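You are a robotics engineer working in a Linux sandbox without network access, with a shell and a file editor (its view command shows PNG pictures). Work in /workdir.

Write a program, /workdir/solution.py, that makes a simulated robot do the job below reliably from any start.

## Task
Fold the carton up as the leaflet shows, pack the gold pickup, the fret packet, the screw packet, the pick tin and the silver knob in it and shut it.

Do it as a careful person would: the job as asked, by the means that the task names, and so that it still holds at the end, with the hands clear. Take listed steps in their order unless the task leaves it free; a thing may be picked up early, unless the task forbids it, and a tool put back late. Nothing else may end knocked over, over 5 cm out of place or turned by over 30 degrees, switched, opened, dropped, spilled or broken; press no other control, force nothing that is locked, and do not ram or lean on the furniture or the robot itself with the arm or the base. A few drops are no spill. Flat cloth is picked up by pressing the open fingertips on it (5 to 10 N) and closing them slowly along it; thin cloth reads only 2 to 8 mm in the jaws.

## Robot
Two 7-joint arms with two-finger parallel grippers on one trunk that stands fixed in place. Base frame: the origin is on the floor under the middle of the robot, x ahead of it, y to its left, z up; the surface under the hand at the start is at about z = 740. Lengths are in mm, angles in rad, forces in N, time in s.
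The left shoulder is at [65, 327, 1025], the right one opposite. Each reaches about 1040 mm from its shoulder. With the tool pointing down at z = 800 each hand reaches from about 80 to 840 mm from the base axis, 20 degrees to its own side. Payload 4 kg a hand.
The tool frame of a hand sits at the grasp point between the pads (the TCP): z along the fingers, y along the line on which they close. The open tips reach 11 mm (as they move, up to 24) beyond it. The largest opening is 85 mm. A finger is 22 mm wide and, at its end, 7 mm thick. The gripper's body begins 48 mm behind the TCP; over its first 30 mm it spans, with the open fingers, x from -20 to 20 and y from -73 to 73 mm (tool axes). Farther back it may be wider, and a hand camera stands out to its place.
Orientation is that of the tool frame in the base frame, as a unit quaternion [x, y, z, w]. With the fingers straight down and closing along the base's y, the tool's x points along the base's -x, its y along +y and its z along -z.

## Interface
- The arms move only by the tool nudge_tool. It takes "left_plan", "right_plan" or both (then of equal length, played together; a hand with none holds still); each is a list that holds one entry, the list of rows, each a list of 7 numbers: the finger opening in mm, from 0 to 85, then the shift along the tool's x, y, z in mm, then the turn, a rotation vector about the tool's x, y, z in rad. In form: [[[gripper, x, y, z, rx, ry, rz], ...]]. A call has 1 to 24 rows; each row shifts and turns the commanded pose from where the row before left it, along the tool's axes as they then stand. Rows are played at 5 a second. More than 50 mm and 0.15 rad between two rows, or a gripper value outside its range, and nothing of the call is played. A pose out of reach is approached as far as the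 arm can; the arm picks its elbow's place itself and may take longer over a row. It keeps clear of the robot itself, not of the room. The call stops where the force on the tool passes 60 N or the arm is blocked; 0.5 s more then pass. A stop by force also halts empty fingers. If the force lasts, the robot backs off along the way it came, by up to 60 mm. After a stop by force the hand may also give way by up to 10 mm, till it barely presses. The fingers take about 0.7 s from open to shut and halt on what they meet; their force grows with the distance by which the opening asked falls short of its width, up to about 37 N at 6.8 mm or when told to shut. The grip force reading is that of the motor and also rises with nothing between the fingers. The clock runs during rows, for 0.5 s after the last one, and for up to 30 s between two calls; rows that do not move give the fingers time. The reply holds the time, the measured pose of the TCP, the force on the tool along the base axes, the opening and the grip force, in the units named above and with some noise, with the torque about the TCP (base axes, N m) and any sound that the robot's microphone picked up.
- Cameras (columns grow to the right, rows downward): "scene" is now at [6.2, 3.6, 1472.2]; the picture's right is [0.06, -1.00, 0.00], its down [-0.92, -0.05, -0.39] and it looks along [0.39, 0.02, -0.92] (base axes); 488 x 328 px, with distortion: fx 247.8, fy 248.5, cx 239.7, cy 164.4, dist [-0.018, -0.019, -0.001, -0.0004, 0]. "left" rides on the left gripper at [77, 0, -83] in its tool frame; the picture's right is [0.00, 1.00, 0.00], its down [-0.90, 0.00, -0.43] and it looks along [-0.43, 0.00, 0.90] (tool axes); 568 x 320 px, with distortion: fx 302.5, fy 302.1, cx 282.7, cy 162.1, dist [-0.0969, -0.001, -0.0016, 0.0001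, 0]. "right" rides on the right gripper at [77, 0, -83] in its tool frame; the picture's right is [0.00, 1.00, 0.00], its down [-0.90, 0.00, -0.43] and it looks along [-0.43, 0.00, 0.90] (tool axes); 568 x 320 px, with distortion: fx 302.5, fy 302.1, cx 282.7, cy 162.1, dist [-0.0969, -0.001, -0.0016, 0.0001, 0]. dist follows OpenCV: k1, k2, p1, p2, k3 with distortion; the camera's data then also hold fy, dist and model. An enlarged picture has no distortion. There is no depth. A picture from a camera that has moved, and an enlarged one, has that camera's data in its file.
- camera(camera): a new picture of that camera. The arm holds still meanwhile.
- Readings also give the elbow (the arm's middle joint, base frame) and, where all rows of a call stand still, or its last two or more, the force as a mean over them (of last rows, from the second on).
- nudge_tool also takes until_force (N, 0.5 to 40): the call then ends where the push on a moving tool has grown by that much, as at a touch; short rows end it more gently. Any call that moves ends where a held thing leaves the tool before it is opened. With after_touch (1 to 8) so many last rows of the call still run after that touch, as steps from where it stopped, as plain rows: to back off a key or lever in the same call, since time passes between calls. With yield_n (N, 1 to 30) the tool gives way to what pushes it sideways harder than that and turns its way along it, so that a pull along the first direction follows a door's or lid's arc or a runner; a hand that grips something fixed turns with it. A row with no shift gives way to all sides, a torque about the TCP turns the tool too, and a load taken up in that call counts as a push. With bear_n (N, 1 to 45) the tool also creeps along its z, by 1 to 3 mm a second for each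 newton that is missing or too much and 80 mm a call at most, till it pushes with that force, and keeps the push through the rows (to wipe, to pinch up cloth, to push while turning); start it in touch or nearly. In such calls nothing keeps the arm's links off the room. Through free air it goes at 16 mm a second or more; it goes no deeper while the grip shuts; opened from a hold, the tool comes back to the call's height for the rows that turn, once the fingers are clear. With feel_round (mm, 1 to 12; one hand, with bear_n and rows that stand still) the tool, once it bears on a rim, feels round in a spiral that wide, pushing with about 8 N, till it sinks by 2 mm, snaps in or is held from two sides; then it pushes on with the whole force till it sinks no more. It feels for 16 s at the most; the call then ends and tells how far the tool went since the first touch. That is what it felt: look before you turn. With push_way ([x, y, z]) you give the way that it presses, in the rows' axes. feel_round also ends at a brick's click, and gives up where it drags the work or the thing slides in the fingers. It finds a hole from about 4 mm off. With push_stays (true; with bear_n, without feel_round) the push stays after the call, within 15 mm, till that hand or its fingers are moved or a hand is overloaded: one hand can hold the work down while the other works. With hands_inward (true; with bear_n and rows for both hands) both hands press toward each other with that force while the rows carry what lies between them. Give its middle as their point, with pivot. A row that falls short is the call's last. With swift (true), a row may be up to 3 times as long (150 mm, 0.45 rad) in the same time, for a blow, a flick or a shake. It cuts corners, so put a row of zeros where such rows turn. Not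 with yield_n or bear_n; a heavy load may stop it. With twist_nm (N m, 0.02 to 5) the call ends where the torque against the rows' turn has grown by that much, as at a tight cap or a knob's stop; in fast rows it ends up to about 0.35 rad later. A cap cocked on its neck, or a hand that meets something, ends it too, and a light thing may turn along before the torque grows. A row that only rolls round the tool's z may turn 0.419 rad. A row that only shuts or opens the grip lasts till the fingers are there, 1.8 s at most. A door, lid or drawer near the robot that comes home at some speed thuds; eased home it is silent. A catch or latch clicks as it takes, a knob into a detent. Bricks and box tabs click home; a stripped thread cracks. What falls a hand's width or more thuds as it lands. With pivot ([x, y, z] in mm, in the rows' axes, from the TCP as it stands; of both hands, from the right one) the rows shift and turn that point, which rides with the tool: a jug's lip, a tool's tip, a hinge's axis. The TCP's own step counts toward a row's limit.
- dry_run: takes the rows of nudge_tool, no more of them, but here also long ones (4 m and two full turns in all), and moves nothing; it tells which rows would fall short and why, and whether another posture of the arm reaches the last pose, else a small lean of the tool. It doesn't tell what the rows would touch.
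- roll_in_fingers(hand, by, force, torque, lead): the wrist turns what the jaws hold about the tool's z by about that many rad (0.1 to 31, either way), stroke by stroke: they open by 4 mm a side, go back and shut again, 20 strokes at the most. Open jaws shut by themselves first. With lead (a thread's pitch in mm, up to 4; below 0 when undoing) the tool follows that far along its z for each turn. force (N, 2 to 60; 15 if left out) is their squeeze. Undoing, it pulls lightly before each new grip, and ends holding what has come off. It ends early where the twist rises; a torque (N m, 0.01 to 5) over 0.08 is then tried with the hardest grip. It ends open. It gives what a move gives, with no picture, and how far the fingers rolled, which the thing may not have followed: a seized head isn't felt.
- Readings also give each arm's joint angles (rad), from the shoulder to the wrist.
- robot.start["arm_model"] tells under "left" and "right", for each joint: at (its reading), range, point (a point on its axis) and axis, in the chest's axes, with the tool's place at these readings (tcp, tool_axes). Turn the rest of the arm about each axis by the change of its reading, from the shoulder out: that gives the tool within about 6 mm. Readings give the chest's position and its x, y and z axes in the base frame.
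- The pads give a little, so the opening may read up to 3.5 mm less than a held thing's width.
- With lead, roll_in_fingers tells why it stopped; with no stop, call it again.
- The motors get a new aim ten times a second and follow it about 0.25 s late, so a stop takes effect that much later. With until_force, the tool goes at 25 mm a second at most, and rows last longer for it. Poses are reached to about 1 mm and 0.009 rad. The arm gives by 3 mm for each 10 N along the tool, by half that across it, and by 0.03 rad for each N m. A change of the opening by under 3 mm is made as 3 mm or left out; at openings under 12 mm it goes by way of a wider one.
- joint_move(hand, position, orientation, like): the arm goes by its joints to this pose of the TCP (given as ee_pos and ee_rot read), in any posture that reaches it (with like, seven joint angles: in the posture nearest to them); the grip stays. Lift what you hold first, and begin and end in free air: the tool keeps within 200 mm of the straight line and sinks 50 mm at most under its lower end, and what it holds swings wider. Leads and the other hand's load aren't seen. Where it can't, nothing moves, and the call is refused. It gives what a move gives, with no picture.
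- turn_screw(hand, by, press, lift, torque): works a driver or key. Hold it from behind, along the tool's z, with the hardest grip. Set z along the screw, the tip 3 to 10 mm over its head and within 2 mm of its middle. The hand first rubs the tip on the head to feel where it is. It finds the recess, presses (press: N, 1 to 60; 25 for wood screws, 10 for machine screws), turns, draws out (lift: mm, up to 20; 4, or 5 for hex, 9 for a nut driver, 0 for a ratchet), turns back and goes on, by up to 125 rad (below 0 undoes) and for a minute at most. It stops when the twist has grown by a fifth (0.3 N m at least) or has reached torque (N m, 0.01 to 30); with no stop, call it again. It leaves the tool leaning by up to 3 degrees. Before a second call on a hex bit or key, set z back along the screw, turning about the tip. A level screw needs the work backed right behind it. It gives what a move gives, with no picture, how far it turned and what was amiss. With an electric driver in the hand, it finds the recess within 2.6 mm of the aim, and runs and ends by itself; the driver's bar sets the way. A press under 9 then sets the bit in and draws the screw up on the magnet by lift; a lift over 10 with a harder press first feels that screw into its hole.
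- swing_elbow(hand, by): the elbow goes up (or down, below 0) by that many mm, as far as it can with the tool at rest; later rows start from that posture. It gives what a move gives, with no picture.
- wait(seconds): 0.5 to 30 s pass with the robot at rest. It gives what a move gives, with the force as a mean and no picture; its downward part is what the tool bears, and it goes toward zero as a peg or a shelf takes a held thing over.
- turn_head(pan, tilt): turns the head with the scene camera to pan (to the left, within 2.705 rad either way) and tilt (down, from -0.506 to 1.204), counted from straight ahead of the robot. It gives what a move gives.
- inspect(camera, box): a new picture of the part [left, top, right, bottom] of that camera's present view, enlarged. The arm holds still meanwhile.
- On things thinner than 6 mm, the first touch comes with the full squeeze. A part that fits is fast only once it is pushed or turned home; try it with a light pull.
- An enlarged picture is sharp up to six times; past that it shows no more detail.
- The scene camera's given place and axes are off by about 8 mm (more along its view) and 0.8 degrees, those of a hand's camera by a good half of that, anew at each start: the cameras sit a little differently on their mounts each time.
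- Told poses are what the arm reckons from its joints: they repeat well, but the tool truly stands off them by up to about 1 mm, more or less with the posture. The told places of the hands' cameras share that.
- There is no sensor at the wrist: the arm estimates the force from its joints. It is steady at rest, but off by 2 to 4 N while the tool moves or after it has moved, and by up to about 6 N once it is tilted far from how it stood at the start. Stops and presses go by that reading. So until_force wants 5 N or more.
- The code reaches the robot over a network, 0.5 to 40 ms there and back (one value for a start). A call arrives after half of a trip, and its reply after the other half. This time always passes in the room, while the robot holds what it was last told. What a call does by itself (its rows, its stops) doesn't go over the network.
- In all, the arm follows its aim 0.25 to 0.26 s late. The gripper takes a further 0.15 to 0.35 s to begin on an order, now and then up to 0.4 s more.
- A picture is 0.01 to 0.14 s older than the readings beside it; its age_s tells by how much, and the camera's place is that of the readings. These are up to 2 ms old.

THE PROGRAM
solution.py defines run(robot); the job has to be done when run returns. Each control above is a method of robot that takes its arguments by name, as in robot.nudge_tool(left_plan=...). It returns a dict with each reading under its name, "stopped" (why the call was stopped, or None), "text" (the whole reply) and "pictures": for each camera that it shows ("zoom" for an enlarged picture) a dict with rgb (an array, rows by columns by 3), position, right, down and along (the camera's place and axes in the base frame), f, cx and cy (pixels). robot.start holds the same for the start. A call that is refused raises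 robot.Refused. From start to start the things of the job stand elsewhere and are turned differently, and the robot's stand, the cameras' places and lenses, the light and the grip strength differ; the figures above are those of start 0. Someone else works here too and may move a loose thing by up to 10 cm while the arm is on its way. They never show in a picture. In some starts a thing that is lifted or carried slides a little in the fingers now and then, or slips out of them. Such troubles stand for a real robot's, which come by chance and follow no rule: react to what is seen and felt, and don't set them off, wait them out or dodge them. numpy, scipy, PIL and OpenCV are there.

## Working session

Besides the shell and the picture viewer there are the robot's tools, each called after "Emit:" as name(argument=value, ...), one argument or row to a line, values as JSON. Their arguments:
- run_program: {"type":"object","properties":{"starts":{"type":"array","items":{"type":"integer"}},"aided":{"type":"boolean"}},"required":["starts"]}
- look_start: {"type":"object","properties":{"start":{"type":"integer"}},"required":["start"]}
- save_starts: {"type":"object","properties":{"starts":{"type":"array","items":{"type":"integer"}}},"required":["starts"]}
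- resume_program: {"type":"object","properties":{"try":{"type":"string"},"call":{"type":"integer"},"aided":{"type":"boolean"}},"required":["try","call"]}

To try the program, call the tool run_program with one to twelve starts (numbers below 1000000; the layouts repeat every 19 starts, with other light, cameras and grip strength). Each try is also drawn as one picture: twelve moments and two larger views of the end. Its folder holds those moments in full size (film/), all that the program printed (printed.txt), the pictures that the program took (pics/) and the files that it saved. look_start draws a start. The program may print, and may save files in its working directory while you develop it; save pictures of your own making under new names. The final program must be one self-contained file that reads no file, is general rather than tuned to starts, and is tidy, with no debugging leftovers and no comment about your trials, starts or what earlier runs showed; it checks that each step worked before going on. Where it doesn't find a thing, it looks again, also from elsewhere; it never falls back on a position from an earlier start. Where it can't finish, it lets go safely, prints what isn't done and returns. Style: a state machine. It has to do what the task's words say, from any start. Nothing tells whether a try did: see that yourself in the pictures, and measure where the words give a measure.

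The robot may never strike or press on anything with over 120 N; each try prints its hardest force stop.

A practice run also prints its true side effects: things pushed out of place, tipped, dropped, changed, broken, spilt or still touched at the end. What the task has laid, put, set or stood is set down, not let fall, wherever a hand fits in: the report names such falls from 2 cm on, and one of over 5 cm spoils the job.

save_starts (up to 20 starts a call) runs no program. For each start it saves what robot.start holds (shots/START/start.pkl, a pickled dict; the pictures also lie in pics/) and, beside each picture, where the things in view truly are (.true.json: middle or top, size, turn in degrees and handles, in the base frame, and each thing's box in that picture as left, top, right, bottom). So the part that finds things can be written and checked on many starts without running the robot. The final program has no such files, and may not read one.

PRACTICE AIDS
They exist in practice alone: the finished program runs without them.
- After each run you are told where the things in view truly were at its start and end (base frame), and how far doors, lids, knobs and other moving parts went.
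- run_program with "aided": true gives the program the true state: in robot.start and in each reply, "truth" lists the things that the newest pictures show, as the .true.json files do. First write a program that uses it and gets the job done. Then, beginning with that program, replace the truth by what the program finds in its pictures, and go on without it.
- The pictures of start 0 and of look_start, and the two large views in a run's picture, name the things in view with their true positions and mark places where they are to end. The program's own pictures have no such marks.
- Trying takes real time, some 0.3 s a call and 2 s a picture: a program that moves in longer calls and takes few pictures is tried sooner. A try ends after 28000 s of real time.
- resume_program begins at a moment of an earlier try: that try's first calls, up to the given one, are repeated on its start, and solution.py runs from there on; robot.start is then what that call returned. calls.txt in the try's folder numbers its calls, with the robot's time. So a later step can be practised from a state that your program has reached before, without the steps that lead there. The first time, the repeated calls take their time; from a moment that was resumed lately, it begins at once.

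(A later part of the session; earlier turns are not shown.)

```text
1473s LBE=94 LFE=90 LW=100 LS=89 L=92 RBE=94 RFE=90 RW=94 RS=89 {'calibrating the cameras': 1, 'taking the gold pickup': 1, 'rocking the carton': 1}

start 239: the program ran to its end; ended at 18 s after 17 calls; force stops 0; side effects: none; picture: runs/076_start239/film.png
truly, at the start (base frame, mm): carton middle [431.0, 157.0, 741.0], turned -57.0 degrees; gold pickup middle [485.0, -200.0, 751.0], turned 147.0 degrees; carton inside top [433.0, 158.0, 743.0], turned -57.0 degrees; fret packet middle [347.0, -183.0, 749.0], turned -162.0 degrees; screw packet middle [368.0, -115.0, 750.0], turned -85.0 degrees; pick tin middle [469.0, -96.0, 748.0], turned 103.0 degrees; silver knob middle [494.0, -30.0, 750.0], turned -160.0 degrees; box leaflet middle [758.0, -93.0, 873.0], turned -83.0 degrees; thumbwheel post middle [440.0, -394.0, 760.0], turned -90.0 degrees; carton right front ear middle [419.0, 1.0, 741.0], turned to -0.0 degrees (shut 90.0, open 0.0); amber volume knob middle [370.0, -375.0, 748.0], turned -90.0 degrees; carton front wall middle [353.0, 107.0, 741.0], turned to -0.0 degrees (shut 90.0, open 0.0); carton back wall middle [509.0, 207.0, 741.0], turned to -0.0 degrees (shut 90.0, open 0.0); thumbwheel post middle [440.0, -438.0, 760.0], turned -90.0 degrees; carton right side middle [499.0, 52.0, 741.0], turned to 0.0 degrees (shut 90.0, open 0.0); carton wall top middle [331.0, 92.0, 741.0], turned to -0.0 degrees (shut 90.0, open 0.0)
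truly, at the end (base frame, mm): carton middle [431.0, 157.0, 741.0], turned -57.0 degrees; gold pickup middle [485.0, -200.0, 751.0], turned 147.0 degrees; carton inside top [433.0, 158.0, 743.0], turned -57.0 degrees; fret packet middle [347.0, -183.0, 749.0], turned -162.0 degrees; screw packet middle [368.0, -115.0, 750.0], turned -85.0 degrees; pick tin middle [469.0, -96.0, 748.0], turned 103.0 degrees; silver knob middle [494.0, -30.0, 750.0], turned -160.0 degrees; switch tip middle [300.0, -500.0, 749.0], turned -90.0 degrees; knurled switch nut middle [300.0, -420.0, 743.0], turned -90.0 degrees; black tone knob middle [370.0, -431.0, 748.0], turned -90.0 degrees; amber volume knob middle [370.0, -487.0, 748.0], turned -90.0 degrees; amber volume knob middle [370.0, -375.0, 748.0], turned -90.0 degrees; knurled gold stud middle [440.0, -482.0, 756.0], turned -90.0 degrees; thumbwheel post middle [440.0, -438.0, 760.0], turned -90.0 degrees; black tone knob middle [370.0, -543.0, 748.0], turned -90.0 degrees; thumbwheel post middle [440.0, -394.0, 760.0], turned -90.0 degrees
truly, parts that move: carton right front ear turns from 90 (shut) to 0 (open) degrees: -0 at the start, -0 to -0 on the way, -0 at the end; carton front wall turns from 90 (shut) to 0 (open) degrees: -0 at the start, -0 to -0 on the way, -0 at the end; carton back wall turns from 90 (shut) to 0 (open) degrees: -0 at the start, -0 to -0 on the way, -0 at the end; carton right side turns from 90 (shut) to 0 (open) degrees: 0 at the start, 0 to 0 on the way, 0 at the end; carton wall top turns from 90 (shut) to 0 (open) degrees: -0 at the start, -0 to -0 on the way, -0 at the end; carton left back ear turns from 90 (shut) to 0 (open) degrees: 0 at the start, 0 to 0 on the way, 0 at the end
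Gave up: the carton can't be found. Not done: survey, place_blank, fold_sides, fold_ears, raise_front, lock_front, place_box, raise_back_wall, crease_lid, stand_up, pack, check_packing, shut.
58s  {}

start 243: the program ran to its end; ended at 732 s after 314 calls; force stops 0; side effects: none; picture: runs/076_start243/film.png
truly, at the start (base frame, mm): carton middle [513.0, 245.0, 742.0], turned -61.0 degrees; gold pickup middle [465.0, -81.0, 751.0], turned 35.0 degrees; carton inside top [514.0, 246.0, 743.0], turned -61.0 degrees; fret packet middle [347.0, -82.0, 749.0], turned -91.0 degrees; screw packet middle [339.0, 6.0, 750.0], turned -176.0 degrees; pick tin middle [406.0, -3.0, 748.0], turned 93.0 degrees; silver knob middle [459.0, -200.0, 750.0], turned -52.0 degrees; carton left back ear middle [532.0, 399.0, 741.0], turned to 0.0 degrees (shut 90.0, open 0.0); carton back wall middle [593.0, 291.0, 741.0], turned to 0.0 degrees (shut 90.0, open 0.0); carton left side middle [451.0, 354.0, 742.0], turned to -0.0 degrees (shut 90.0, open 0.0); carton left lid wing middle [616.0, 435.0, 741.0], turned to 0.0 degrees (shut 90.0, open 0.0); carton lid middle [670.0, 334.0, 741.0], turned to 0.0 degrees (shut 90.0, open 0.0); carton left front ear middle [369.0, 308.0, 742.0], turned to -0.0 degrees (shut 90.0, open 0.0); carton front wall middle [432.0, 200.0, 742.0], turned to -0.0 degrees (shut 90.0, open 0.0); carton right front ear middle [491.0, 90.0, 742.0], turned to -0.0 degrees (shut 90.0, open 0.0); box leaflet middle [818.0, -141.0, 873.0], turned -79.0 degrees
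truly, at the end (base frame, mm): carton middle [401.0, 186.0, 741.0], turned -92.0 degrees; carton inside top [403.0, 186.0, 743.0], turned -92.0 degrees; pick tin middle [426.0, 130.0, 751.0], turned 105.0 degrees; carton left lid wing middle [408.0, 281.0, 771.0], turned to 97.2 degrees (shut 90.0, open 0.0); carton left side middle [404.0, 288.0, 765.0], turned to 89.3 degrees (shut 90.0, open 0.0); carton right side middle [398.0, 84.0, 765.0], turned to 89.2 degrees (shut 90.0, open 0.0); carton right lid wing middle [402.0, 91.0, 771.0], turned to 98.3 degrees (shut 90.0, open 0.0); carton left back ear middle [468.0, 259.0, 765.0], turned to 91.9 degrees (shut 90.0, open 0.0); carton right back ear middle [463.0, 109.0, 765.0], turned to 92.0 degrees (shut 90.0, open 0.0); carton right front ear middle [333.0, 115.0, 765.0], turned to 89.6 degrees (shut 90.0, open 0.0); carton lid middle [408.0, 186.0, 788.0], turned to 92.4 degrees (shut 90.0, open 0.0); carton wall top middle [335.0, 188.0, 789.0], turned to 89.2 degrees (shut 90.0, open 0.0); carton lid flap middle [343.0, 188.0, 769.0], turned to 87.2 degrees (shut 90.0, open 0.0); carton inner wall middle [339.0, 188.0, 766.0], turned to 90.0 degrees (shut 90.0, open 0.0); carton front wall middle [332.0, 188.0, 765.0], turned to 89.4 degrees (shut 90.0, open 0.0); carton back wall middle [471.0, 184.0, 765.0], turned to 87.6 degrees (shut 90.0, open 0.0)
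truly, parts that move: carton left back ear turns from 90 (shut) to 0 (open) degrees: 0 at the start, -25.6 to 161.3 on the way, 91.9 at the end; carton back wall turns from 90 (shut) to 0 (open) degrees: 0 at the start, -0.1 to 90.7 on the way, 87.6 at the end; carton left side turns from 90 (shut) to 0 (open) degrees: -0 at the start, -0 to 145.3 on the way, 89.3 at the end; carton left lid wing turns from 90 (shut) to 0 (open) degrees: 0 at the start, 0 to 162.3 on the way, 97.2 at the end; carton lid turns from 90 (shut) to 0 (open) degrees: 0 at the start, -1.8 to 92.4 on the way, 92.4 at the end; carton left front ear turns from 90 (shut) to 0 (open) degrees: -0 at the start, -25.6 to 142.5 on the way, 89.6 at the end; carton front wall turns from 90 (shut) to 0 (open) degrees: -0 at the start, -0 to 96.1 on the way, 89.4 at the end; carton right front ear turns from 90 (shut) to 0 (open) degrees: -0 at the start, -19.3 to 151 on the way, 89.6 at the end
1224s LBE=92 LW=97 LS=89 L=92 RBE=92 RFE=90 RW=98 RS=89 WT=89 {'calibrating the cameras': 1, 'rocking the carton': 1}

start 229: the program ran to its end; ended at 797 s after 339 calls; force stops 0; side effects: none; picture: runs/076_start229/film.png
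truly, at the start (base frame, mm): carton middle [463.0, 108.0, 741.0], turned -71.0 degrees; gold pickup middle [594.0, -141.0, 751.0], turned -159.0 degrees; carton inside top [465.0, 108.0, 743.0], turned -71.0 degrees; fret packet middle [710.0, -81.0, 749.0], turned -155.0 degrees; screw packet middle [805.0, -185.0, 750.0], turned -13.0 degrees; pick tin middle [838.0, 70.0, 748.0], turned 38.0 degrees; silver knob middle [731.0, -167.0, 750.0], turned 85.0 degrees; carton back wall middle [551.0, 138.0, 741.0], turned to -0.0 degrees (shut 90.0, open 0.0); carton lid middle [633.0, 167.0, 741.0], turned to -0.0 degrees (shut 90.0, open 0.0); carton left back ear middle [509.0, 256.0, 741.0], turned to 0.0 degrees (shut 90.0, open 0.0); carton left side middle [422.0, 226.0, 741.0], turned to 0.0 degrees (shut 90.0, open 0.0); carton right back ear middle [591.0, 20.0, 741.0], turned to 0.0 degrees (shut 90.0, open 0.0); carton left lid wing middle [598.0, 276.0, 741.0], turned to 0.0 degrees (shut 90.0, open 0.0); carton right side middle [505.0, -10.0, 741.0], turned to 0.0 degrees (shut 90.0, open 0.0); carton right front ear middle [415.0, -42.0, 741.0], turned to -0.0 degrees (shut 90.0, open 0.0); carton front wall middle [376.0, 77.0, 741.0], turned to -0.0 degrees (shut 90.0, open 0.0)
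truly, at the end (base frame, mm): carton middle [405.0, 181.0, 741.0], turned -89.0 degrees; gold pickup middle [423.0, 239.0, 754.0], turned -89.0 degrees; carton inside top [407.0, 181.0, 743.0], turned -89.0 degrees; fret packet middle [418.0, 185.0, 752.0], turned 1.0 degrees; screw packet middle [382.0, 125.0, 753.0], turned 1.0 degrees; pick tin middle [435.0, 126.0, 751.0], turned 54.0 degrees; silver knob middle [370.0, 232.0, 753.0], turned 101.0 degrees; carton left lid wing middle [408.0, 276.0, 772.0], turned to 96.2 degrees (shut 90.0, open 0.0); carton left side middle [404.0, 283.0, 765.0], turned to 89.0 degrees (shut 90.0, open 0.0); carton right lid wing middle [410.0, 86.0, 772.0], turned to 97.6 degrees (shut 90.0, open 0.0); carton right side middle [407.0, 79.0, 765.0], turned to 89.0 degrees (shut 90.0, open 0.0); carton left back ear middle [468.0, 257.0, 765.0], turned to 94.0 degrees (shut 90.0, open 0.0); care case middle [407.0, 583.0, 756.0], turned -45.0 degrees; carton right back ear middle [470.0, 106.0, 765.0], turned to 93.6 degrees (shut 90.0, open 0.0); carton right front ear middle [340.0, 107.0, 766.0], turned to 89.6 degrees (shut 90.0, open 0.0); carton lid middle [412.0, 181.0, 789.0], turned to 91.5 degrees (shut 90.0, open 0.0)
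truly, parts that move: carton back wall turns from 90 (shut) to 0 (open) degrees: -0 at the start, -0.1 to 90.7 on the way, 88.5 at the end; carton lid turns from 90 (shut) to 0 (open) degrees: -0 at the start, -3.1 to 91.5 on the way, 91.5 at the end; carton left back ear turns from 90 (shut) to 0 (open) degrees: 0 at the start, -25 to 162.2 on the way, 94 at the end; carton left side turns from 90 (shut) to 0 (open) degrees: 0 at the start, 0 to 145 on the way, 89 at the end; carton right back ear turns from 90 (shut) to 0 (open) degrees: 0 at the start, -20.3 to 162.1 on the way, 93.6 at the end; carton left lid wing turns from 90 (shut) to 0 (open) degrees: 0 at the start, 0 to 163 on the way, 96.2 at the end; carton right side turns from 90 (shut) to 0 (open) degrees: 0 at the start, 0 to 143.3 on the way, 89 at the end; carton right front ear turns from 90 (shut) to 0 (open) degrees: -0 at the start, -20.4 to 151.8 on the way, 89.6 at the end
1489s LBE=94 LW=96 LS=89 L=92 RBE=94 RFE=90 RW=98 RS=89 {'calibrating the cameras': 1, 'rocking the carton': 1, 'taking the screw packet': 1, 'taking the pick tin': 1}

start 231: the program ran to its end; ended at 696 s after 230 calls; force stops 0; side effects: none; picture: runs/076_start231/film.png
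truly, at the start (base frame, mm): carton middle [487.0, 126.0, 741.0], turned -64.0 degrees; gold pickup middle [289.0, -108.0, 751.0], turned -29.0 degrees; carton inside top [489.0, 127.0, 743.0], turned -64.0 degrees; fret packet middle [292.0, -292.0, 749.0], turned 114.0 degrees; screw packet middle [385.0, -202.0, 750.0], turned -36.0 degrees; pick tin middle [497.0, -210.0, 748.0], turned 114.0 degrees; silver knob middle [556.0, -63.0, 750.0], turned -17.0 degrees; carton back wall middle [571.0, 167.0, 741.0], turned to -0.0 degrees (shut 90.0, open 0.0); carton left side middle [433.0, 239.0, 741.0], turned to 0.0 degrees (shut 90.0, open 0.0); carton left back ear middle [516.0, 279.0, 741.0], turned to 0.0 degrees (shut 90.0, open 0.0); carton front wall middle [404.0, 86.0, 741.0], turned to -0.0 degrees (shut 90.0, open 0.0); carton lid middle [650.0, 205.0, 741.0], turned to 0.0 degrees (shut 90.0, open 0.0); carton right side middle [542.0, 14.0, 741.0], turned to 0.0 degrees (shut 90.0, open 0.0); carton right back ear middle [625.0, 54.0, 741.0], turned to 0.0 degrees (shut 90.0, open 0.0); thumbwheel post middle [440.0, -444.0, 760.0], turned -90.0 degrees; carton wall top middle [380.0, 74.0, 741.0], turned to -0.0 degrees (shut 90.0, open 0.0)
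truly, at the end (base frame, mm): carton middle [413.0, 167.0, 741.0], turned -91.0 degrees; gold pickup middle [289.0, -108.0, 751.0], turned -29.0 degrees; carton inside top [415.0, 167.0, 743.0], turned -91.0 degrees; fret packet middle [292.0, -292.0, 749.0], turned 114.0 degrees; screw packet middle [385.0, -202.0, 750.0], turned -36.0 degrees; pick tin middle [497.0, -210.0, 748.0], turned 114.0 degrees; silver knob middle [556.0, -63.0, 750.0], turned -17.0 degrees; carton left lid wing middle [555.0, 271.0, 832.0], turned to 57.0 degrees (shut 90.0, open 0.0); carton left side middle [415.0, 268.0, 765.0], turned to 89.0 degrees (shut 90.0, open 0.0); carton right side middle [412.0, 65.0, 765.0], turned to 88.9 degrees (shut 90.0, open 0.0); carton right lid wing middle [563.0, 50.0, 821.0], turned to 0.2 degrees (shut 90.0, open 0.0); carton left back ear middle [478.0, 241.0, 765.0], turned to 94.2 degrees (shut 90.0, open 0.0); carton right back ear middle [476.0, 90.0, 765.0], turned to 94.3 degrees (shut 90.0, open 0.0); carton right front ear middle [347.0, 95.0, 766.0], turned to 89.6 degrees (shut 90.0, open 0.0); carton wall top middle [347.0, 167.0, 789.0], turned to 86.5 degrees (shut 90.0, open 0.0); carton inner wall middle [351.0, 167.0, 766.0], turned to 92.6 degrees (shut 90.0, open 0.0)
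truly, parts that move: carton back wall turns from 90 (shut) to 0 (open) degrees: -0 at the start, -0.1 to 90.7 on the way, 45.1 at the end; carton left side turns from 90 (shut) to 0 (open) degrees: 0 at the start, 0 to 146 on the way, 89 at the end; carton left back ear turns from 90 (shut) to 0 (open) degrees: 0 at the start, -27.8 to 162 on the way, 94.2 at the end; carton front wall turns from 90 (shut) to 0 (open) degrees: -0 at the start, -0.1 to 94.3 on the way, 89.4 at the end; carton lid turns from 90 (shut) to 0 (open) degrees: 0 at the start, -5.7 to 2.7 on the way, -5.7 at the end; carton right side turns from 90 (shut) to 0 (open) degrees: 0 at the start, 0 to 144 on the way, 88.9 at the end; carton right back ear turns from 90 (shut) to 0 (open) degrees: 0 at the start, -22 to 162.7 on the way, 94.3 at the end; carton wall top turns from 90 (shut) to 0 (open) degrees: -0 at the start, -0 to 88.9 on the way, 86.5 at the end
Gave up: raising the back wall failed 6 times. Not done: raise_back_wall, crease_lid, stand_up, pack, check_packing, shut.
1338s LBE=94 LFE=90 LW=57 LS=89 RBE=94 RFE=90 RS=89 WT=86 {'calibrating the cameras': 1, 'raising the back wall': 6}

start 232: the program ran to its end; ended at 907 s after 391 calls; force stops 0; side effects: none; picture: runs/076_start232/film.png
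truly, at the start (base frame, mm): carton middle [620.0, 238.0, 741.0], turned -166.0 degrees; gold pickup middle [837.0, 38.0, 751.0], turned 25.0 degrees; carton inside top [620.0, 237.0, 743.0], turned -166.0 degrees; fret packet middle [737.0, -211.0, 749.0], turned -107.0 degrees; screw packet middle [570.0, -92.0, 750.0], turned 135.0 degrees; pick tin middle [823.0, -101.0, 748.0], turned -120.0 degrees; silver knob middle [619.0, -148.0, 750.0], turned -55.0 degrees; carton right side middle [498.0, 208.0, 741.0], turned to 0.0 degrees (shut 90.0, open 0.0); carton right back ear middle [521.0, 119.0, 741.0], turned to 0.0 degrees (shut 90.0, open 0.0); carton right front ear middle [476.0, 300.0, 741.0], turned to -0.0 degrees (shut 90.0, open 0.0); carton back wall middle [642.0, 148.0, 741.0], turned to -0.0 degrees (shut 90.0, open 0.0); carton front wall middle [597.0, 328.0, 741.0], turned to -0.0 degrees (shut 90.0, open 0.0); carton right lid wing middle [553.0, 33.0, 741.0], turned to 0.0 degrees (shut 90.0, open 0.0); carton wall top middle [591.0, 354.0, 741.0], turned to -0.0 degrees (shut 90.0, open 0.0); carton lid middle [663.0, 63.0, 741.0], turned to -0.0 degrees (shut 90.0, open 0.0); carton inner wall middle [585.0, 380.0, 741.0], turned to 0.0 degrees (shut 90.0, open 0.0)
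truly, at the end (base frame, mm): carton middle [398.0, 172.0, 741.0], turned -91.0 degrees; gold pickup middle [415.0, 229.0, 754.0], turned 89.0 degrees; carton inside top [399.0, 172.0, 743.0], turned -91.0 degrees; fret packet middle [410.0, 175.0, 752.0], turned -1.0 degrees; screw packet middle [372.0, 117.0, 753.0], turned 179.0 degrees; pick tin middle [425.0, 116.0, 751.0], turned -102.0 degrees; silver knob middle [364.0, 224.0, 753.0], turned -44.0 degrees; carton left lid wing middle [403.0, 267.0, 772.0], turned to 97.1 degrees (shut 90.0, open 0.0); carton left side middle [399.0, 274.0, 765.0], turned to 89.0 degrees (shut 90.0, open 0.0); carton right lid wing middle [399.0, 77.0, 772.0], turned to 96.0 degrees (shut 90.0, open 0.0); carton right side middle [396.0, 70.0, 765.0], turned to 89.0 degrees (shut 90.0, open 0.0); carton left back ear middle [463.0, 247.0, 765.0], turned to 93.8 degrees (shut 90.0, open 0.0); carton left front ear middle [333.0, 246.0, 766.0], turned to 89.6 degrees (shut 90.0, open 0.0); care case middle [407.0, 583.0, 756.0], turned -45.0 degrees; carton right back ear middle [460.0, 96.0, 765.0], turned to 93.6 degrees (shut 90.0, open 0.0); carton right front ear middle [330.0, 101.0, 766.0], turned to 89.6 degrees (shut 90.0, open 0.0)
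truly, parts that move: carton right side turns from 90 (shut) to 0 (open) degrees: 0 at the start, 0 to 143.9 on the way, 89 at the end; carton right back ear turns from 90 (shut) to 0 (open) degrees: 0 at the start, -21.9 to 163 on the way, 93.6 at the end; carton right front ear turns from 90 (shut) to 0 (open) degrees: -0 at the start, -21.9 to 152 on the way, 89.6 at the end; carton back wall turns from 90 (shut) to 0 (open) degrees: -0 at the start, -0.1 to 90.7 on the way, 88.7 at the end; carton front wall turns from 90 (shut) to 0 (open) degrees: -0 at the start, -0.1 to 94.3 on the way, 89.4 at the end; carton right lid wing turns from 90 (shut) to 0 (open) degrees: 0 at the start, 0 to 160.5 on the way, 96 at the end; carton wall top turns from 90 (shut) to 0 (open) degrees: -0 at the start, -0.1 to 85.5 on the way, 83.5 at the end; carton lid turns from 90 (shut) to 0 (open) degrees: -0 at the start, -1.2 to 91.5 on the way, 91.5 at the end
1595s LBE=94 LFE=90 LW=97 LS=89 RBE=94 RFE=90 RW=96 RS=89 {'calibrating the cameras': 1, 'raising the front wall': 1, 'rocking the carton': 1, 'taking the pick tin': 1, 'taking the gold pickup': 1}

start 234: the program ran to its end; ended at 836 s after 367 calls; force stops 0; side effects: none; picture: runs/076_start234/film.png
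truly, at the start (base frame, mm): carton middle [407.0, 251.0, 741.0], turned -86.0 degrees; gold pickup middle [527.0, -123.0, 751.0], turned -33.0 degrees; carton inside top [408.0, 251.0, 743.0], turned -86.0 degrees; fret packet middle [459.0, -231.0, 749.0], turned 167.0 degrees; screw packet middle [351.0, -190.0, 750.0], turned -15.0 degrees; pick tin middle [420.0, 7.0, 748.0], turned 171.0 degrees; silver knob middle [456.0, -115.0, 750.0], turned 79.0 degrees; carton right back ear middle [507.0, 133.0, 741.0], turned to 0.0 degrees (shut 90.0, open 0.0); carton back wall middle [499.0, 257.0, 741.0], turned to -0.0 degrees (shut 90.0, open 0.0); carton right lid wing middle [597.0, 149.0, 741.0], turned to 0.0 degrees (shut 90.0, open 0.0); carton right side middle [415.0, 126.0, 741.0], turned to 0.0 degrees (shut 90.0, open 0.0); carton lid middle [586.0, 263.0, 741.0], turned to -0.0 degrees (shut 90.0, open 0.0); carton lid flap middle [669.0, 269.0, 741.0], turned to 0.0 degrees (shut 90.0, open 0.0); thumbwheel post middle [490.0, -394.0, 760.0], turned -90.0 degrees; carton right front ear middle [321.0, 119.0, 741.0], turned to -0.0 degrees (shut 90.0, open 0.0); amber volume knob middle [420.0, -375.0, 748.0], turned -90.0 degrees
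truly, at the end (base frame, mm): carton middle [405.0, 169.0, 741.0], turned -87.0 degrees; gold pickup middle [420.0, 227.0, 754.0], turned 94.0 degrees; carton inside top [407.0, 169.0, 743.0], turned -87.0 degrees; pick tin middle [436.0, 114.0, 751.0], turned -168.0 degrees; silver knob middle [368.0, 217.0, 753.0], turned 98.0 degrees; carton left lid wing middle [403.0, 264.0, 771.0], turned to 96.7 degrees (shut 90.0, open 0.0); carton left side middle [399.0, 270.0, 765.0], turned to 89.2 degrees (shut 90.0, open 0.0); carton right side middle [411.0, 67.0, 765.0], turned to 89.2 degrees (shut 90.0, open 0.0); carton right lid wing middle [414.0, 74.0, 771.0], turned to 97.1 degrees (shut 90.0, open 0.0); carton left back ear middle [464.0, 247.0, 765.0], turned to 94.5 degrees (shut 90.0, open 0.0); carton right front ear middle [343.0, 92.0, 765.0], turned to 89.6 degrees (shut 90.0, open 0.0); carton right back ear middle [473.0, 97.0, 765.0], turned to 93.2 degrees (shut 90.0, open 0.0); carton lid middle [411.0, 169.0, 788.0], turned to 92.2 degrees (shut 90.0, open 0.0); carton wall top middle [339.0, 165.0, 789.0], turned to 88.3 degrees (shut 90.0, open 0.0); carton back wall middle [475.0, 173.0, 765.0], turned to 88.1 degrees (shut 90.0, open 0.0); carton lid flap middle [347.0, 165.0, 769.0], turned to 87.5 degrees (shut 90.0, open 0.0)
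truly, parts that move: carton right back ear turns from 90 (shut) to 0 (open) degrees: 0 at the start, -24.3 to 163.2 on the way, 93.2 at the end; carton back wall turns from 90 (shut) to 0 (open) degrees: -0 at the start, -0.1 to 90.7 on the way, 88.1 at the end; carton right lid wing turns from 90 (shut) to 0 (open) degrees: 0 at the start, 0 to 162.3 on the way, 97.1 at the end; carton right side turns from 90 (shut) to 0 (open) degrees: 0 at the start, 0 to 144.8 on the way, 89.2 at the end; carton lid turns from 90 (shut) to 0 (open) degrees: -0 at the start, -1.2 to 92.2 on the way, 92.2 at the end; carton lid flap turns from 90 (shut) to 0 (open) degrees: 0 at the start, 0 to 111.6 on the way, 87.5 at the end; carton right front ear turns from 90 (shut) to 0 (open) degrees: -0 at the start, -24.4 to 152.3 on the way, 89.6 at the end; carton left front ear turns from 90 (shut) to 0 (open) degrees: -0 at the start, -27.9 to 149.5 on the way, 89.6 at the end
1463s LBE=94 LW=97 LS=89 L=92 RBE=93 RFE=90 RW=97 RS=89 WT=88 {'calibrating the cameras': 1, 'taking the pick tin': 1, 'taking the gold pickup': 1, 'rocking the carton': 1}

start 235: the program ran to its end; ended at 792 s after 328 calls; force stops 0; side effects: none; picture: runs/076_start235/film.png
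truly, at the start (base frame, mm): carton middle [605.0, 228.0, 741.0], turned -116.0 degrees; gold pickup middle [486.0, -229.0, 751.0], turned 145.0 degrees; carton inside top [607.0, 228.0, 743.0], turned -116.0 degrees; fret packet middle [393.0, -34.0, 749.0], turned -16.0 degrees; screw packet middle [605.0, -134.0, 750.0], turned 88.0 degrees; pick tin middle [500.0, -79.0, 748.0], turned -174.0 degrees; silver knob middle [678.0, -175.0, 750.0], turned 10.0 degrees; carton right front ear middle [465.0, 158.0, 741.0], turned to -0.0 degrees (shut 90.0, open 0.0); carton inner wall middle [474.0, 292.0, 741.0], turned to 0.0 degrees (shut 90.0, open 0.0); carton wall top middle [497.0, 281.0, 741.0], turned to -0.0 degrees (shut 90.0, open 0.0); carton right side middle [550.0, 116.0, 741.0], turned to 0.0 degrees (shut 90.0, open 0.0); carton front wall middle [522.0, 269.0, 741.0], turned to -0.0 degrees (shut 90.0, open 0.0); amber volume knob middle [470.0, -325.0, 748.0], turned -90.0 degrees; thumbwheel post middle [540.0, -344.0, 760.0], turned -90.0 degrees; carton right back ear middle [633.0, 76.0, 741.0], turned to 0.0 degrees (shut 90.0, open 0.0); knurled switch nut middle [400.0, -370.0, 743.0], turned -90.0 degrees
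truly, at the end (base frame, mm): carton middle [407.0, 183.0, 741.0], turned -88.0 degrees; gold pickup middle [425.0, 241.0, 754.0], turned -89.0 degrees; carton inside top [409.0, 183.0, 743.0], turned -88.0 degrees; fret packet middle [417.0, 186.0, 752.0], turned 1.0 degrees; screw packet middle [385.0, 127.0, 753.0], turned -179.0 degrees; pick tin middle [437.0, 128.0, 751.0], turned -158.0 degrees; silver knob middle [372.0, 234.0, 753.0], turned 26.0 degrees; carton left lid wing middle [409.0, 278.0, 771.0], turned to 95.9 degrees (shut 90.0, open 0.0); carton left side middle [404.0, 285.0, 765.0], turned to 89.1 degrees (shut 90.0, open 0.0); carton right lid wing middle [414.0, 88.0, 771.0], turned to 95.9 degrees (shut 90.0, open 0.0); carton right side middle [410.0, 81.0, 765.0], turned to 89.1 degrees (shut 90.0, open 0.0); carton left back ear middle [471.0, 260.0, 765.0], turned to 90.4 degrees (shut 90.0, open 0.0); carton left front ear middle [339.0, 254.0, 765.0], turned to 89.6 degrees (shut 90.0, open 0.0); carton right front ear middle [343.0, 109.0, 765.0], turned to 89.6 degrees (shut 90.0, open 0.0); carton right back ear middle [475.0, 110.0, 765.0], turned to 90.6 degrees (shut 90.0, open 0.0); carton lid middle [414.0, 183.0, 789.0], turned to 92.2 degrees (shut 90.0, open 0.0)
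truly, parts that move: carton right front ear turns from 90 (shut) to 0 (open) degrees: -0 at the start, -21.2 to 152.6 on the way, 89.6 at the end; carton inner wall turns from 90 (shut) to 0 (open) degrees: 0 at the start, 0 to 118.4 on the way, 97.5 at the end; carton wall top turns from 90 (shut) to 0 (open) degrees: -0 at the start, -0 to 83.8 on the way, 81.5 at the end; carton right side turns from 90 (shut) to 0 (open) degrees: 0 at the start, 0 to 143.6 on the way, 89.1 at the end; carton front wall turns from 90 (shut) to 0 (open) degrees: -0 at the start, -0.1 to 94.9 on the way, 89.4 at the end; carton right back ear turns from 90 (shut) to 0 (open) degrees: 0 at the start, -21.2 to 161 on the way, 90.6 at the end; carton left front ear turns from 90 (shut) to 0 (open) degrees: -0 at the start, -24.5 to 144.6 on the way, 89.6 at the end; carton back wall turns from 90 (shut) to 0 (open) degrees: -0 at the start, -0.1 to 90.7 on the way, 87.9 at the end
1445s LBE=90 LFE=90 LW=96 LS=89 L=92 RBE=91 RFE=90 RW=96 RS=89 {'calibrating the cameras': 1, 'rocking the carton': 1}

start 236: the program ran to its end; ended at 843 s after 374 calls; force stops 0; side effects: none; picture: runs/076_start236/film.png
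truly, at the start (base frame, mm): carton middle [388.0, 161.0, 741.0], turned -72.0 degrees; gold pickup middle [560.0, -15.0, 751.0], turned 111.0 degrees; carton inside top [389.0, 162.0, 743.0], turned -72.0 degrees; fret packet middle [417.0, -107.0, 749.0], turned -110.0 degrees; screw packet middle [324.0, -188.0, 750.0], turned -170.0 degrees; pick tin middle [382.0, -21.0, 748.0], turned 178.0 degrees; silver knob middle [588.0, -81.0, 750.0], turned 151.0 degrees; thumbwheel post middle [440.0, -344.0, 760.0], turned -90.0 degrees; box leaflet middle [779.0, -126.0, 873.0], turned -107.0 degrees; amber volume knob middle [370.0, -325.0, 748.0], turned -90.0 degrees; thumbwheel post middle [440.0, -388.0, 760.0], turned -90.0 degrees; carton right side middle [426.0, 42.0, 741.0], turned to 0.0 degrees (shut 90.0, open 0.0); carton back wall middle [476.0, 190.0, 741.0], turned to -0.0 degrees (shut 90.0, open 0.0); carton right back ear middle [514.0, 71.0, 741.0], turned to 0.0 degrees (shut 90.0, open 0.0); saddle bridge middle [510.0, -410.0, 746.0], turned 0.0 degrees; gold tailpiece middle [562.0, -410.0, 747.0], turned 0.0 degrees
truly, at the end (base frame, mm): carton middle [401.0, 184.0, 741.0], turned -88.0 degrees; gold pickup middle [565.0, 45.0, 751.0], turned 111.0 degrees; carton inside top [403.0, 184.0, 743.0], turned -88.0 degrees; fret packet middle [412.0, 186.0, 752.0], turned 2.0 degrees; screw packet middle [379.0, 126.0, 753.0], turned -178.0 degrees; pick tin middle [431.0, 128.0, 751.0], turned -165.0 degrees; silver knob middle [365.0, 232.0, 753.0], turned 167.0 degrees; carton right lid wing middle [550.0, 93.0, 828.0], turned to 93.0 degrees (shut 90.0, open 0.0); carton lid flap middle [605.0, 191.0, 873.0], turned to 47.4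 degrees (shut 90.0, open 0.0); carton lid middle [555.0, 189.0, 813.0], turned to -0.0 degrees (shut 90.0, open 0.0); carton right back ear middle [467.0, 110.0, 765.0], turned to 95.9 degrees (shut 90.0, open 0.0); carton right side middle [405.0, 82.0, 765.0], turned to 89.0 degrees (shut 90.0, open 0.0); carton back wall middle [488.0, 187.0, 757.0], turned to 40.0 degrees (shut 90.0, open 0.0); carton left lid wing middle [543.0, 283.0, 828.0], turned to 97.4 degrees (shut 90.0, open 0.0); box leaflet middle [779.0, -126.0, 873.0], turned -107.0 degrees; carton right front ear middle [338.0, 109.0, 766.0], turned to 89.6 degrees (shut 90.0, open 0.0)
truly, parts that move: carton right side turns from 90 (shut) to 0 (open) degrees: 0 at the start, 0 to 143 on the way, 89 at the end; carton back wall turns from 90 (shut) to 0 (open) degrees: -0 at the start, -0.1 to 89.8 on the way, 40 at the end; carton right back ear turns from 90 (shut) to 0 (open) degrees: 0 at the start, -19.3 to 164.5 on the way, 95.9 at the end; carton left side turns from 90 (shut) to 0 (open) degrees: 0 at the start, 0 to 146.6 on the way, 89.1 at the end; carton front wall turns from 90 (shut) to 0 (open) degrees: -0 at the start, -0.1 to 95 on the way, 89.4 at the end; carton wall top turns from 90 (shut) to 0 (open) degrees: -0 at the start, -0 to 88.9 on the way, 86.9 at the end; carton inner wall turns from 90 (shut) to 0 (open) degrees: -0 at the start, -1.3 to 112.7 on the way, 92.2 at the end; carton right front ear turns from 90 (shut) to 0 (open) degrees: -0 at the start, -19.3 to 151.9 on the way, 89.6 at the end
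pack: a finger met something beside the gold pickup
pack: the gold pickup is no longer where it was seen
pack: the gold pickup is no longer where it was seen
pack: the gold pickup is no longer where it was seen
pack: the gold pickup is no longer where it was seen
pack: the gold pickup is no longer where it was seen
pack: the gold pickup is no longer where it was seen
pack: the gold pickup is no longer where it was seen
pack: the gold pickup is no longer where it was seen
Gave up: recovering in pack failed 8 times. Not done: pack, check_packing, shut.
1399s BW=40 LW=97 F=47 RBE=96 RFE=90 RW=93 RS=89 {'calibrating the cameras': 1, 'raising the front wall': 1, 'rocking the carton': 1, 'taking the gold pickup': 8, 'recovering in pack': 8}

start 237: the program ran to its end; ended at 324 s after 144 calls; force stops 0; side effects: spares front is still touched; spares inner is still touched; picture: runs/076_start237/film.png
truly, at the start (base frame, mm): carton middle [400.0, 131.0, 741.0], turned -69.0 degrees; gold pickup middle [499.0, -292.0, 751.0], turned 4.0 degrees; carton inside top [402.0, 132.0, 743.0], turned -69.0 degrees; fret packet middle [347.0, -146.0, 749.0], turned -157.0 degrees; screw packet middle [484.0, -117.0, 750.0], turned -26.0 degrees; pick tin middle [348.0, -243.0, 748.0], turned 36.0 degrees; silver knob middle [512.0, -184.0, 750.0], turned -5.0 degrees; thumbwheel post middle [440.0, -394.0, 760.0], turned -90.0 degrees; thumbwheel post middle [440.0, -438.0, 760.0], turned -90.0 degrees; carton back wall middle [487.0, 165.0, 741.0], turned to -0.0 degrees (shut 90.0, open 0.0); knurled gold stud middle [440.0, -482.0, 756.0], turned -90.0 degrees; amber volume knob middle [370.0, -375.0, 748.0], turned -90.0 degrees; saddle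 bridge middle [510.0, -460.0, 746.0], turned 0.0 degrees; black tone knob middle [370.0, -431.0, 748.0], turned -90.0 degrees; carton right side middle [445.0, 15.0, 741.0], turned to 0.0 degrees (shut 90.0, open 0.0); gold tailpiece middle [562.0, -460.0, 747.0], turned 0.0 degrees
truly, at the end (base frame, mm): carton middle [304.0, -389.0, 995.0], turned -29.0 degrees; gold pickup middle [499.0, -292.0, 751.0], turned 4.0 degrees; carton inside top [305.0, -387.0, 996.0], turned -29.0 degrees; fret packet middle [347.0, -146.0, 749.0], turned -157.0 degrees; screw packet middle [484.0, -117.0, 750.0], turned -26.0 degrees; pick tin middle [348.0, -243.0, 748.0], turned 36.0 degrees; silver knob middle [512.0, -184.0, 750.0], turned -5.0 degrees; carton right front ear middle [326.0, -467.0, 1055.0], turned to 89.5 degrees (shut 90.0, open 0.0); carton wall top middle [262.0, -425.0, 1055.0], turned to 80.9 degrees (shut 90.0, open 0.0); carton front wall middle [264.0, -436.0, 1034.0], turned to 88.6 degrees (shut 90.0, open 0.0); carton inner wall middle [270.0, -426.0, 1033.0], turned to 85.6 degrees (shut 90.0, open 0.0); carton right side middle [386.0, -428.0, 1047.0], turned to 89.1 degrees (shut 90.0, open 0.0); carton left front ear middle [205.0, -399.0, 1012.0], turned to 89.5 degrees (shut 90.0, open 0.0); carton right back ear middle [398.0, -365.0, 1023.0], turned to 94.7 degrees (shut 90.0, open 0.0); carton left side middle [216.0, -333.0, 986.0], turned to 89.1 degrees (shut 90.0, open 0.0); carton back wall middle [354.0, -315.0, 971.0], turned to -1.2 degrees (shut 90.0, open 0.0)
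truly, parts that move: carton back wall turns from 90 (shut) to 0 (open) degrees: -0 at the start, -1.2 to 0.2 on the way, -1.2 at the end; carton right side turns from 90 (shut) to 0 (open) degrees: 0 at the start, 0 to 144.2 on the way, 89.1 at the end; carton front wall turns from 90 (shut) to 0 (open) degrees: -0 at the start, -0.1 to 94.3 on the way, 88.6 at the end; carton wall top turns from 90 (shut) to 0 (open) degrees: -0 at the start, -0 to 95.4 on the way, 80.9 at the end; carton inner wall turns from 90 (shut) to 0 (open) degrees: -0 at the start, -0 to 85.6 on the way, 85.6 at the end; carton right front ear turns from 90 (shut) to 0 (open) degrees: -0 at the start, -22.6 to 151.8 on the way, 89.5 at the end; carton left side turns from 90 (shut) to 0 (open) degrees: 0 at the start, 0 to 146 on the way, 89.1 at the end; carton right back ear turns from 90 (shut) to 0 (open) degrees: 0 at the start, -22.6 to 161.9 on the way, 94.7 at the end
Gave up: the carton can't be found. Not done: lock_front, place_box, raise_back_wall, crease_lid, stand_up, pack, check_packing, shut.
628s FW=89 IW=86 LFE=90 LS=89 RBE=95 RFE=90 RS=89 WT=81 {'calibrating the cameras': 1, 'raising the front wall': 1}
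```

```bash
cd /workdir; for s in 230 237; do echo "#### $s"; awk '/== raise_front/{c=1} c' runs/076_start$s/log.txt | grep -v "post " | cut -c1-200 | head -34; done; echo "#### 239"; cut -c1-200 runs/076_start239/log.txt; echo "#### 231";  awk '/== raise_back_wall/{c=1} c' runs/076_start231/log.txt | grep -v "post \|BE [0-9]" | cut -c1-200 | head -40
```

```text
#### 230
== raise_front call 122 t=286
   fit [445.4 184.5 -88.8] share 0.94 err [-1.6  0.5  0.2] tilt 0 | LBE=96 LFE=73 LS=85 RBE=96 RFE=77 RS=80
   pin 124 left (-3, 45) [-9.   4.6 30.1] [-14  80 -70  67  48  94 132] [ 458.  441. 1103.]
== raise_front call 130 t=306
   fit [446.8 184.3 -88.8] share 0.99 err [-2.2  0.3  0.2] tilt 0 | IW=5 LBE=96 LFE=75 LS=80 RBE=96 RFE=77 RS=81
      FW 42/38 WT 40/None IW 7/5 
== lock_front call 132 t=310
   fit [446.9 184.1 -88.8] share 0.99 err [-2.1  0.1  0.2] tilt 0 | IW=5 LBE=96 LFE=75 LS=80 RBE=96 RFE=77 RS=81
      FW 42/38 WT 40/None IW 7/5 
   pin 134 left (-3, 45) [-8.9  5.6 27.3] [-14  80 -70  67  47  94 133] [ 458.  439. 1105.]
   STOP 137 _mv2:1948 < roll_front:1641 < lock_front:1669 stopped in row 12 (right hand): the held thing left the tool; the commanded pose is now the measured one
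   STOP 138 _mv2:1948 < roll_front:1641 < lock_front:1669 stopped in row 4 (right hand): the held thing left the tool; the commanded pose is now the measured one
   rolled 139 21.8 [1.3 1.3 5.3]
== lock_front call 156 t=360
   fit [453.  169.8 -75.7] share 0.02 err [ 31.  188.8 -76.7] tilt 24 | FW=89 IW=80 LFE=90 LS=89 RBE=95 RFE=90 RS=89 WT=84
   fit [ 465.9 -271.8 -123.2] share 0.19 err [159.9 117.2 -94.2] tilt 24 | FW=89 IW=83 LFE=90 LS=89 RBE=95 RFE=90 RS=89 WT=82
   fit [ 466.  -278.  -122.8] share 0.20 err [160.  111.  -93.8] tilt 24 | FW=89 IW=84 LFE=90 LS=89 RBE=95 RFE=90 RS=89 WT=82
   fit [ 464.1 -269.6 -122.7] share 0.19 err [158.1 119.4 -93.7] tilt 25 | FW=89 IW=85 LFE=90 LS=89 RBE=95 RFE=90 RS=89 WT=82
   peek 169 end FW=89 IW=85 LFE=90 LS=89 RBE=95 RFE=90 RS=89 WT=81 [306.0, -389.0, 995.0] -29.0
#### 237
== raise_front call 88 t=216
   fit [469.4 159.4 -88.3] share 0.94 err [-2.6 -0.6  0.7] tilt 0 | LBE=96 LFE=76 LS=83 RBE=95 RFE=77 RS=82
   pin 90 left (-3, 45) [-7.2  3.  26.5] [ -8  77 -60  58  40  93 138] [ 464.  394. 1122.]
== raise_front call 96 t=235
   fit [471.4 158.5 -88.2] share 0.99 err [-2.6 -0.5  0.8] tilt 0 | LBE=96 LFE=76 LS=83 RBE=95 RFE=77 RS=82
      FW 0/0 WT 0/None IW 0/None 
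   pin 99 left (-3, 45) [-7.4  4.2 27.4] [ -7  77 -59  58  39  93 139] [ 464.  391. 1124.]
== raise_front call 105 t=258
   fit [472.4 158.  -88.1] share 0.99 err [-2.6 -1.  -0.1] tilt 0 | IW=6 LBE=96 LFE=78 LS=79 RBE=95 RFE=78 RS=78 WT=26
      FW 51/51 WT 27/26 IW 6/6 
== lock_front call 107 t=263
   fit [472.4 158.  -88.1] share 0.98 err [-2.6 -1.  -0.1] tilt 0 | IW=6 LBE=96 LFE=78 LS=79 RBE=95 RFE=78 RS=78 WT=26
      FW 51/51 WT 27/26 IW 6/6 
   pin 109 left (-3, 45) [-6.4  3.4 21.6] [ -7  77 -59  58  39  93 139] [ 464.  390. 1125.]
   STOP 112 _mv2:1948 < roll_front:1641 < lock_front:1669 stopped in row 15 (right hand): the held thing left the tool; the commanded pose is now the measured one
   rolled 113 22.4 [1.9 0.6 3.5]
   STOP 125 _mv2:1948 < roll_front:1647 < lock_front:1669 stopped in row 2 (right hand): the held thing left the tool; the commanded pose is now the measured one
== lock_front call 131 t=313
   fit [464.8 147.1 -84.5] share 0.04 err [ 41.8 194.1 -84.5] tilt 22 | FW=89 IW=82 LFE=90 LS=89 RBE=95 RFE=90 RS=89 WT=83
   fit [ 407.2 -269.1 -117.6] share 0.12 err [103.2 119.9 -88.6] tilt 23 | FW=89 IW=85 LFE=90 LS=89 RBE=95 RFE=90 RS=89 WT=82
   fit [ 393.3 -493.3 -122.7] share 0.03 err [  89.3 -104.3  -93.7] tilt 23 | FW=89 IW=85 LFE=90 LS=89 RBE=95 RFE=90 RS=89 WT=81
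   fit [ 395.9 -476.9 -108.4] share 0.10 err [ 91.9 -87.9 -79.4] tilt 23 | FW=89 IW=86 LFE=90 LS=89 RBE=95 RFE=90 RS=89 WT=81
   peek 144 end FW=89 IW=86 LFE=90 LS=89 RBE=95 RFE=90 RS=89 WT=81 [304.0, -389.0, 995.0] -29.0
#### 239
== survey call 0 t=0
   post 4 [-15  -6  11 108   1  77 175] [-16  -6  10 108   1  77 175] far
   fit [352. -60. -90.] share 0.00 err [ -79. -217.  -33.] tilt 0 | 
   post 7 [-15  -6  11 108   1  77 175] [-16  -6  10 108   1  77 175] far
   fit [361.1 -24.3 -71.7] share 0.03 err [ -69.9 -181.3  -14.7] tilt 0 | 
   post 10 [-15  -6  11 108   1  77 175] [-16  -6  10 108   1  77 175] far
   fit [ 316.  240. -180.] share 0.00 err [-115.   83. -123.] tilt 0 | 
   post 13 [-15  -6  11 108   1  77 175] [-16  -6  10 108   1  77 175] far
   fit [352. -52. -90.] share 0.00 err [ -79. -209.  -33.] tilt 0 | 
   peek 17 end  [431.0, 157.0, 741.0] -57.0
#### 231
== raise_back_wall call 128 t=276
   fit [400.5 172.2 -88.4] share 0.97 err [-0.5 -1.8 -0.4] tilt 0 | IW=92 LBE=95 LFE=90 LS=89 RBE=95 RFE=90 RS=89 WT=87
   pin 132 right (5, 175) [-6.3 -2.2 14.7] [ 30  60 -12  70 -14  32 157] [ 376. -151. 1237.]
== raise_back_wall call 146 t=348
   fit [402.7 170.5 -88.8] share 0.98 err [ 0.7 -1.5  0.2] tilt 0 | LBE=95 LFE=90 LW=55 LS=89 RBE=95 RFE=90 RS=89 WT=87
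      BW 32/None L 20/None 
      LW 54/55 
   pin 151 right (5, 175) [-5.9 -5.  15.9] [ 29  60 -15  70  -9  32 154] [ 381. -159. 1236.]
== raise_back_wall call 162 t=416
   fit [398.2 169.5 -88.8] share 0.98 err [ 0.2 -1.5  0.2] tilt 0 | LBE=94 LFE=90 LW=57 LS=89 RBE=95 RFE=90 RS=89 WT=87
      BW 32/None L 20/None 
      LW 62/57 
   pin 167 right (5, 175) [-8.  -6.  19.7] [ 28  60 -16  71  -8  31 153] [ 382. -162. 1237.]
== raise_back_wall call 178 t=483
   fit [402.7 168.3 -89.5] share 0.99 err [ 0.7 -1.7 -0.5] tilt 0 | LBE=94 LFE=90 LW=57 LS=89 RBE=94 RFE=90 RS=89 WT=87
      BW 32/None L 20/None 
      LW 54/57 
   pin 183 right (5, 175) [-6.2 -5.5 17. ] [ 28  60 -15  71  -8  31 153] [ 382. -163. 1238.]
== raise_back_wall call 194 t=552
   fit [401.9 166.8 -89.4] share 0.98 err [-0.1 -1.2 -0.4] tilt 0 | LBE=94 LFE=90 LW=57 LS=89 RBE=94 RFE=90 RS=89 WT=87
      BW 32/None L 20/None 
      LW 54/57 
   pin 199 right (5, 175) [-7.3 -5.9 16.1] [ 28  60 -16  71  -7  31 152] [ 384. -165. 1237.]
== raise_back_wall call 210 t=619
   fit [409.7 165.5 -90.5] share 0.98 err [ 0.7 -1.5 -0.5] tilt 0 | LBE=94 LFE=90 LW=57 LS=89 RBE=94 RFE=90 RS=89 WT=87
      BW 32/None L 20/None 
      LW 62/57 
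   pin 215 right (5, 175) [-7.1 -4.9 16.3] [ 28  60 -15  71  -9  31 153] [ 383. -164. 1237.]
== raise_back_wall call 226 t=686
   fit [413.8 164.8 -91.1] share 0.98 err [ 0.8 -2.2 -0.1] tilt 0 | LBE=94 LFE=90 LW=57 LS=89 RBE=94 RFE=90 RS=89 WT=86
      BW 32/None L 20/None 
      LW 54/57 
   peek 230 end LBE=94 LFE=90 LW=57 LS=89 RBE=94 RFE=90 RS=89 WT=86 [413.0, 167.0, 741.0] -91.0
```

```bash
cd /workdir; echo "#### 236"; grep -n "pick \|items\|HITCH\|moved\|STOP\|route" runs/076_start236/log.txt | cut -c1-220 | tail -42
```

```text
#### 236
191:   moved pick tin [382.0, -21.0, 748.0] -> [431.0, 128.0, 751.0] tilt 0
192:   items silver 1.09 [-4.1 -1.5] | pick 0.92 [ 1.  -1.6]
196:   items screw 1.00 [-0.2 -2. ] | gold 0.94 [-0.3 -2.2] | fret 0.93 [ 0.  -1.3]
197:   items screw 1.00 [-0.7 -0.5]
198:   pick screw packet [ 323.3 -188.5   99. ] yaw -81 (0, 0) 36 62
199:   moved screw packet [324.0, -188.0, 750.0] -> [379.0, 126.0, 753.0] tilt 0
200:   items silver 1.09 [ 3.1 -0.7] | screw 0.86 [ 0.9 -1.8] | pick 0.71 [ 2.  -1.6]
204:   items gold 0.93 [-0.4 -2.1] | fret 0.92 [-0.5 -1.2]
205:   items fret 0.93 [-0.8 -1.9]
206:   pick fret packet [ 416.2 -108.9  159. ] yaw -201 (0, 0) 30 56
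207:   moved fret packet [417.0, -107.0, 749.0] -> [412.0, 186.0, 752.0] tilt 0
208:   items silver 1.10 [2.4 1.1] | screw 0.86 [ 0.7 -2. ] | fret 0.80 [ 1.1 -0.8] | pick 0.74 [ 1.6 -1.4]
212:   items gold 0.93 [-0.4 -2. ]
213:   items gold 0.64 [-2.4 -1. ]
214:   pick gold pickup [557.6 -16.  110. ] yaw -250 (0, 0) 37 63
215:   STOP 300 _mv2:1948 < pick:1516 < _p:1887 < pack:1740 stopped in row 4 (right hand): the force on the tool changed by as much as was asked; the commanded pose now l
216:   HITCH a finger met something beside the gold pickup
219:   moved gold pickup [560.0, -15.0, 751.0] -> [565.0, 45.0, 751.0] tilt 0
221:   items gold 0.94 [-0.9 -2. ]
222:   items screw 0.57 [177.5 -87.4]
223:   HITCH the gold pickup is no longer where it was seen
227:   items gold 0.94 [-0.7 -1.8]
228:   items 
229:   HITCH the gold pickup is no longer where it was seen
233:   items gold 0.95 [-0.9 -1.6]
234:   items screw 0.55 [177.  -88.2]
235:   HITCH the gold pickup is no longer where it was seen
239:   items gold 0.94 [-0.6 -1.6]
240:   items 
241:   HITCH the gold pickup is no longer where it was seen
245:   items gold 0.95 [ 0.  -1.4]
247:   items 
248:   HITCH the gold pickup is no longer where it was seen
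252:   items gold 0.94 [-0.9 -1.7]
253:   items 
254:   HITCH the gold pickup is no longer where it was seen
258:   items gold 0.94 [ 0.  -1.6]
259:   items 
260:   HITCH the gold pickup is no longer where it was seen
264:   items gold 0.94 [-0.9 -2. ]
265:   items screw 0.55 [176.8 -87.9]
266:   HITCH the gold pickup is no longer where it was seen
```

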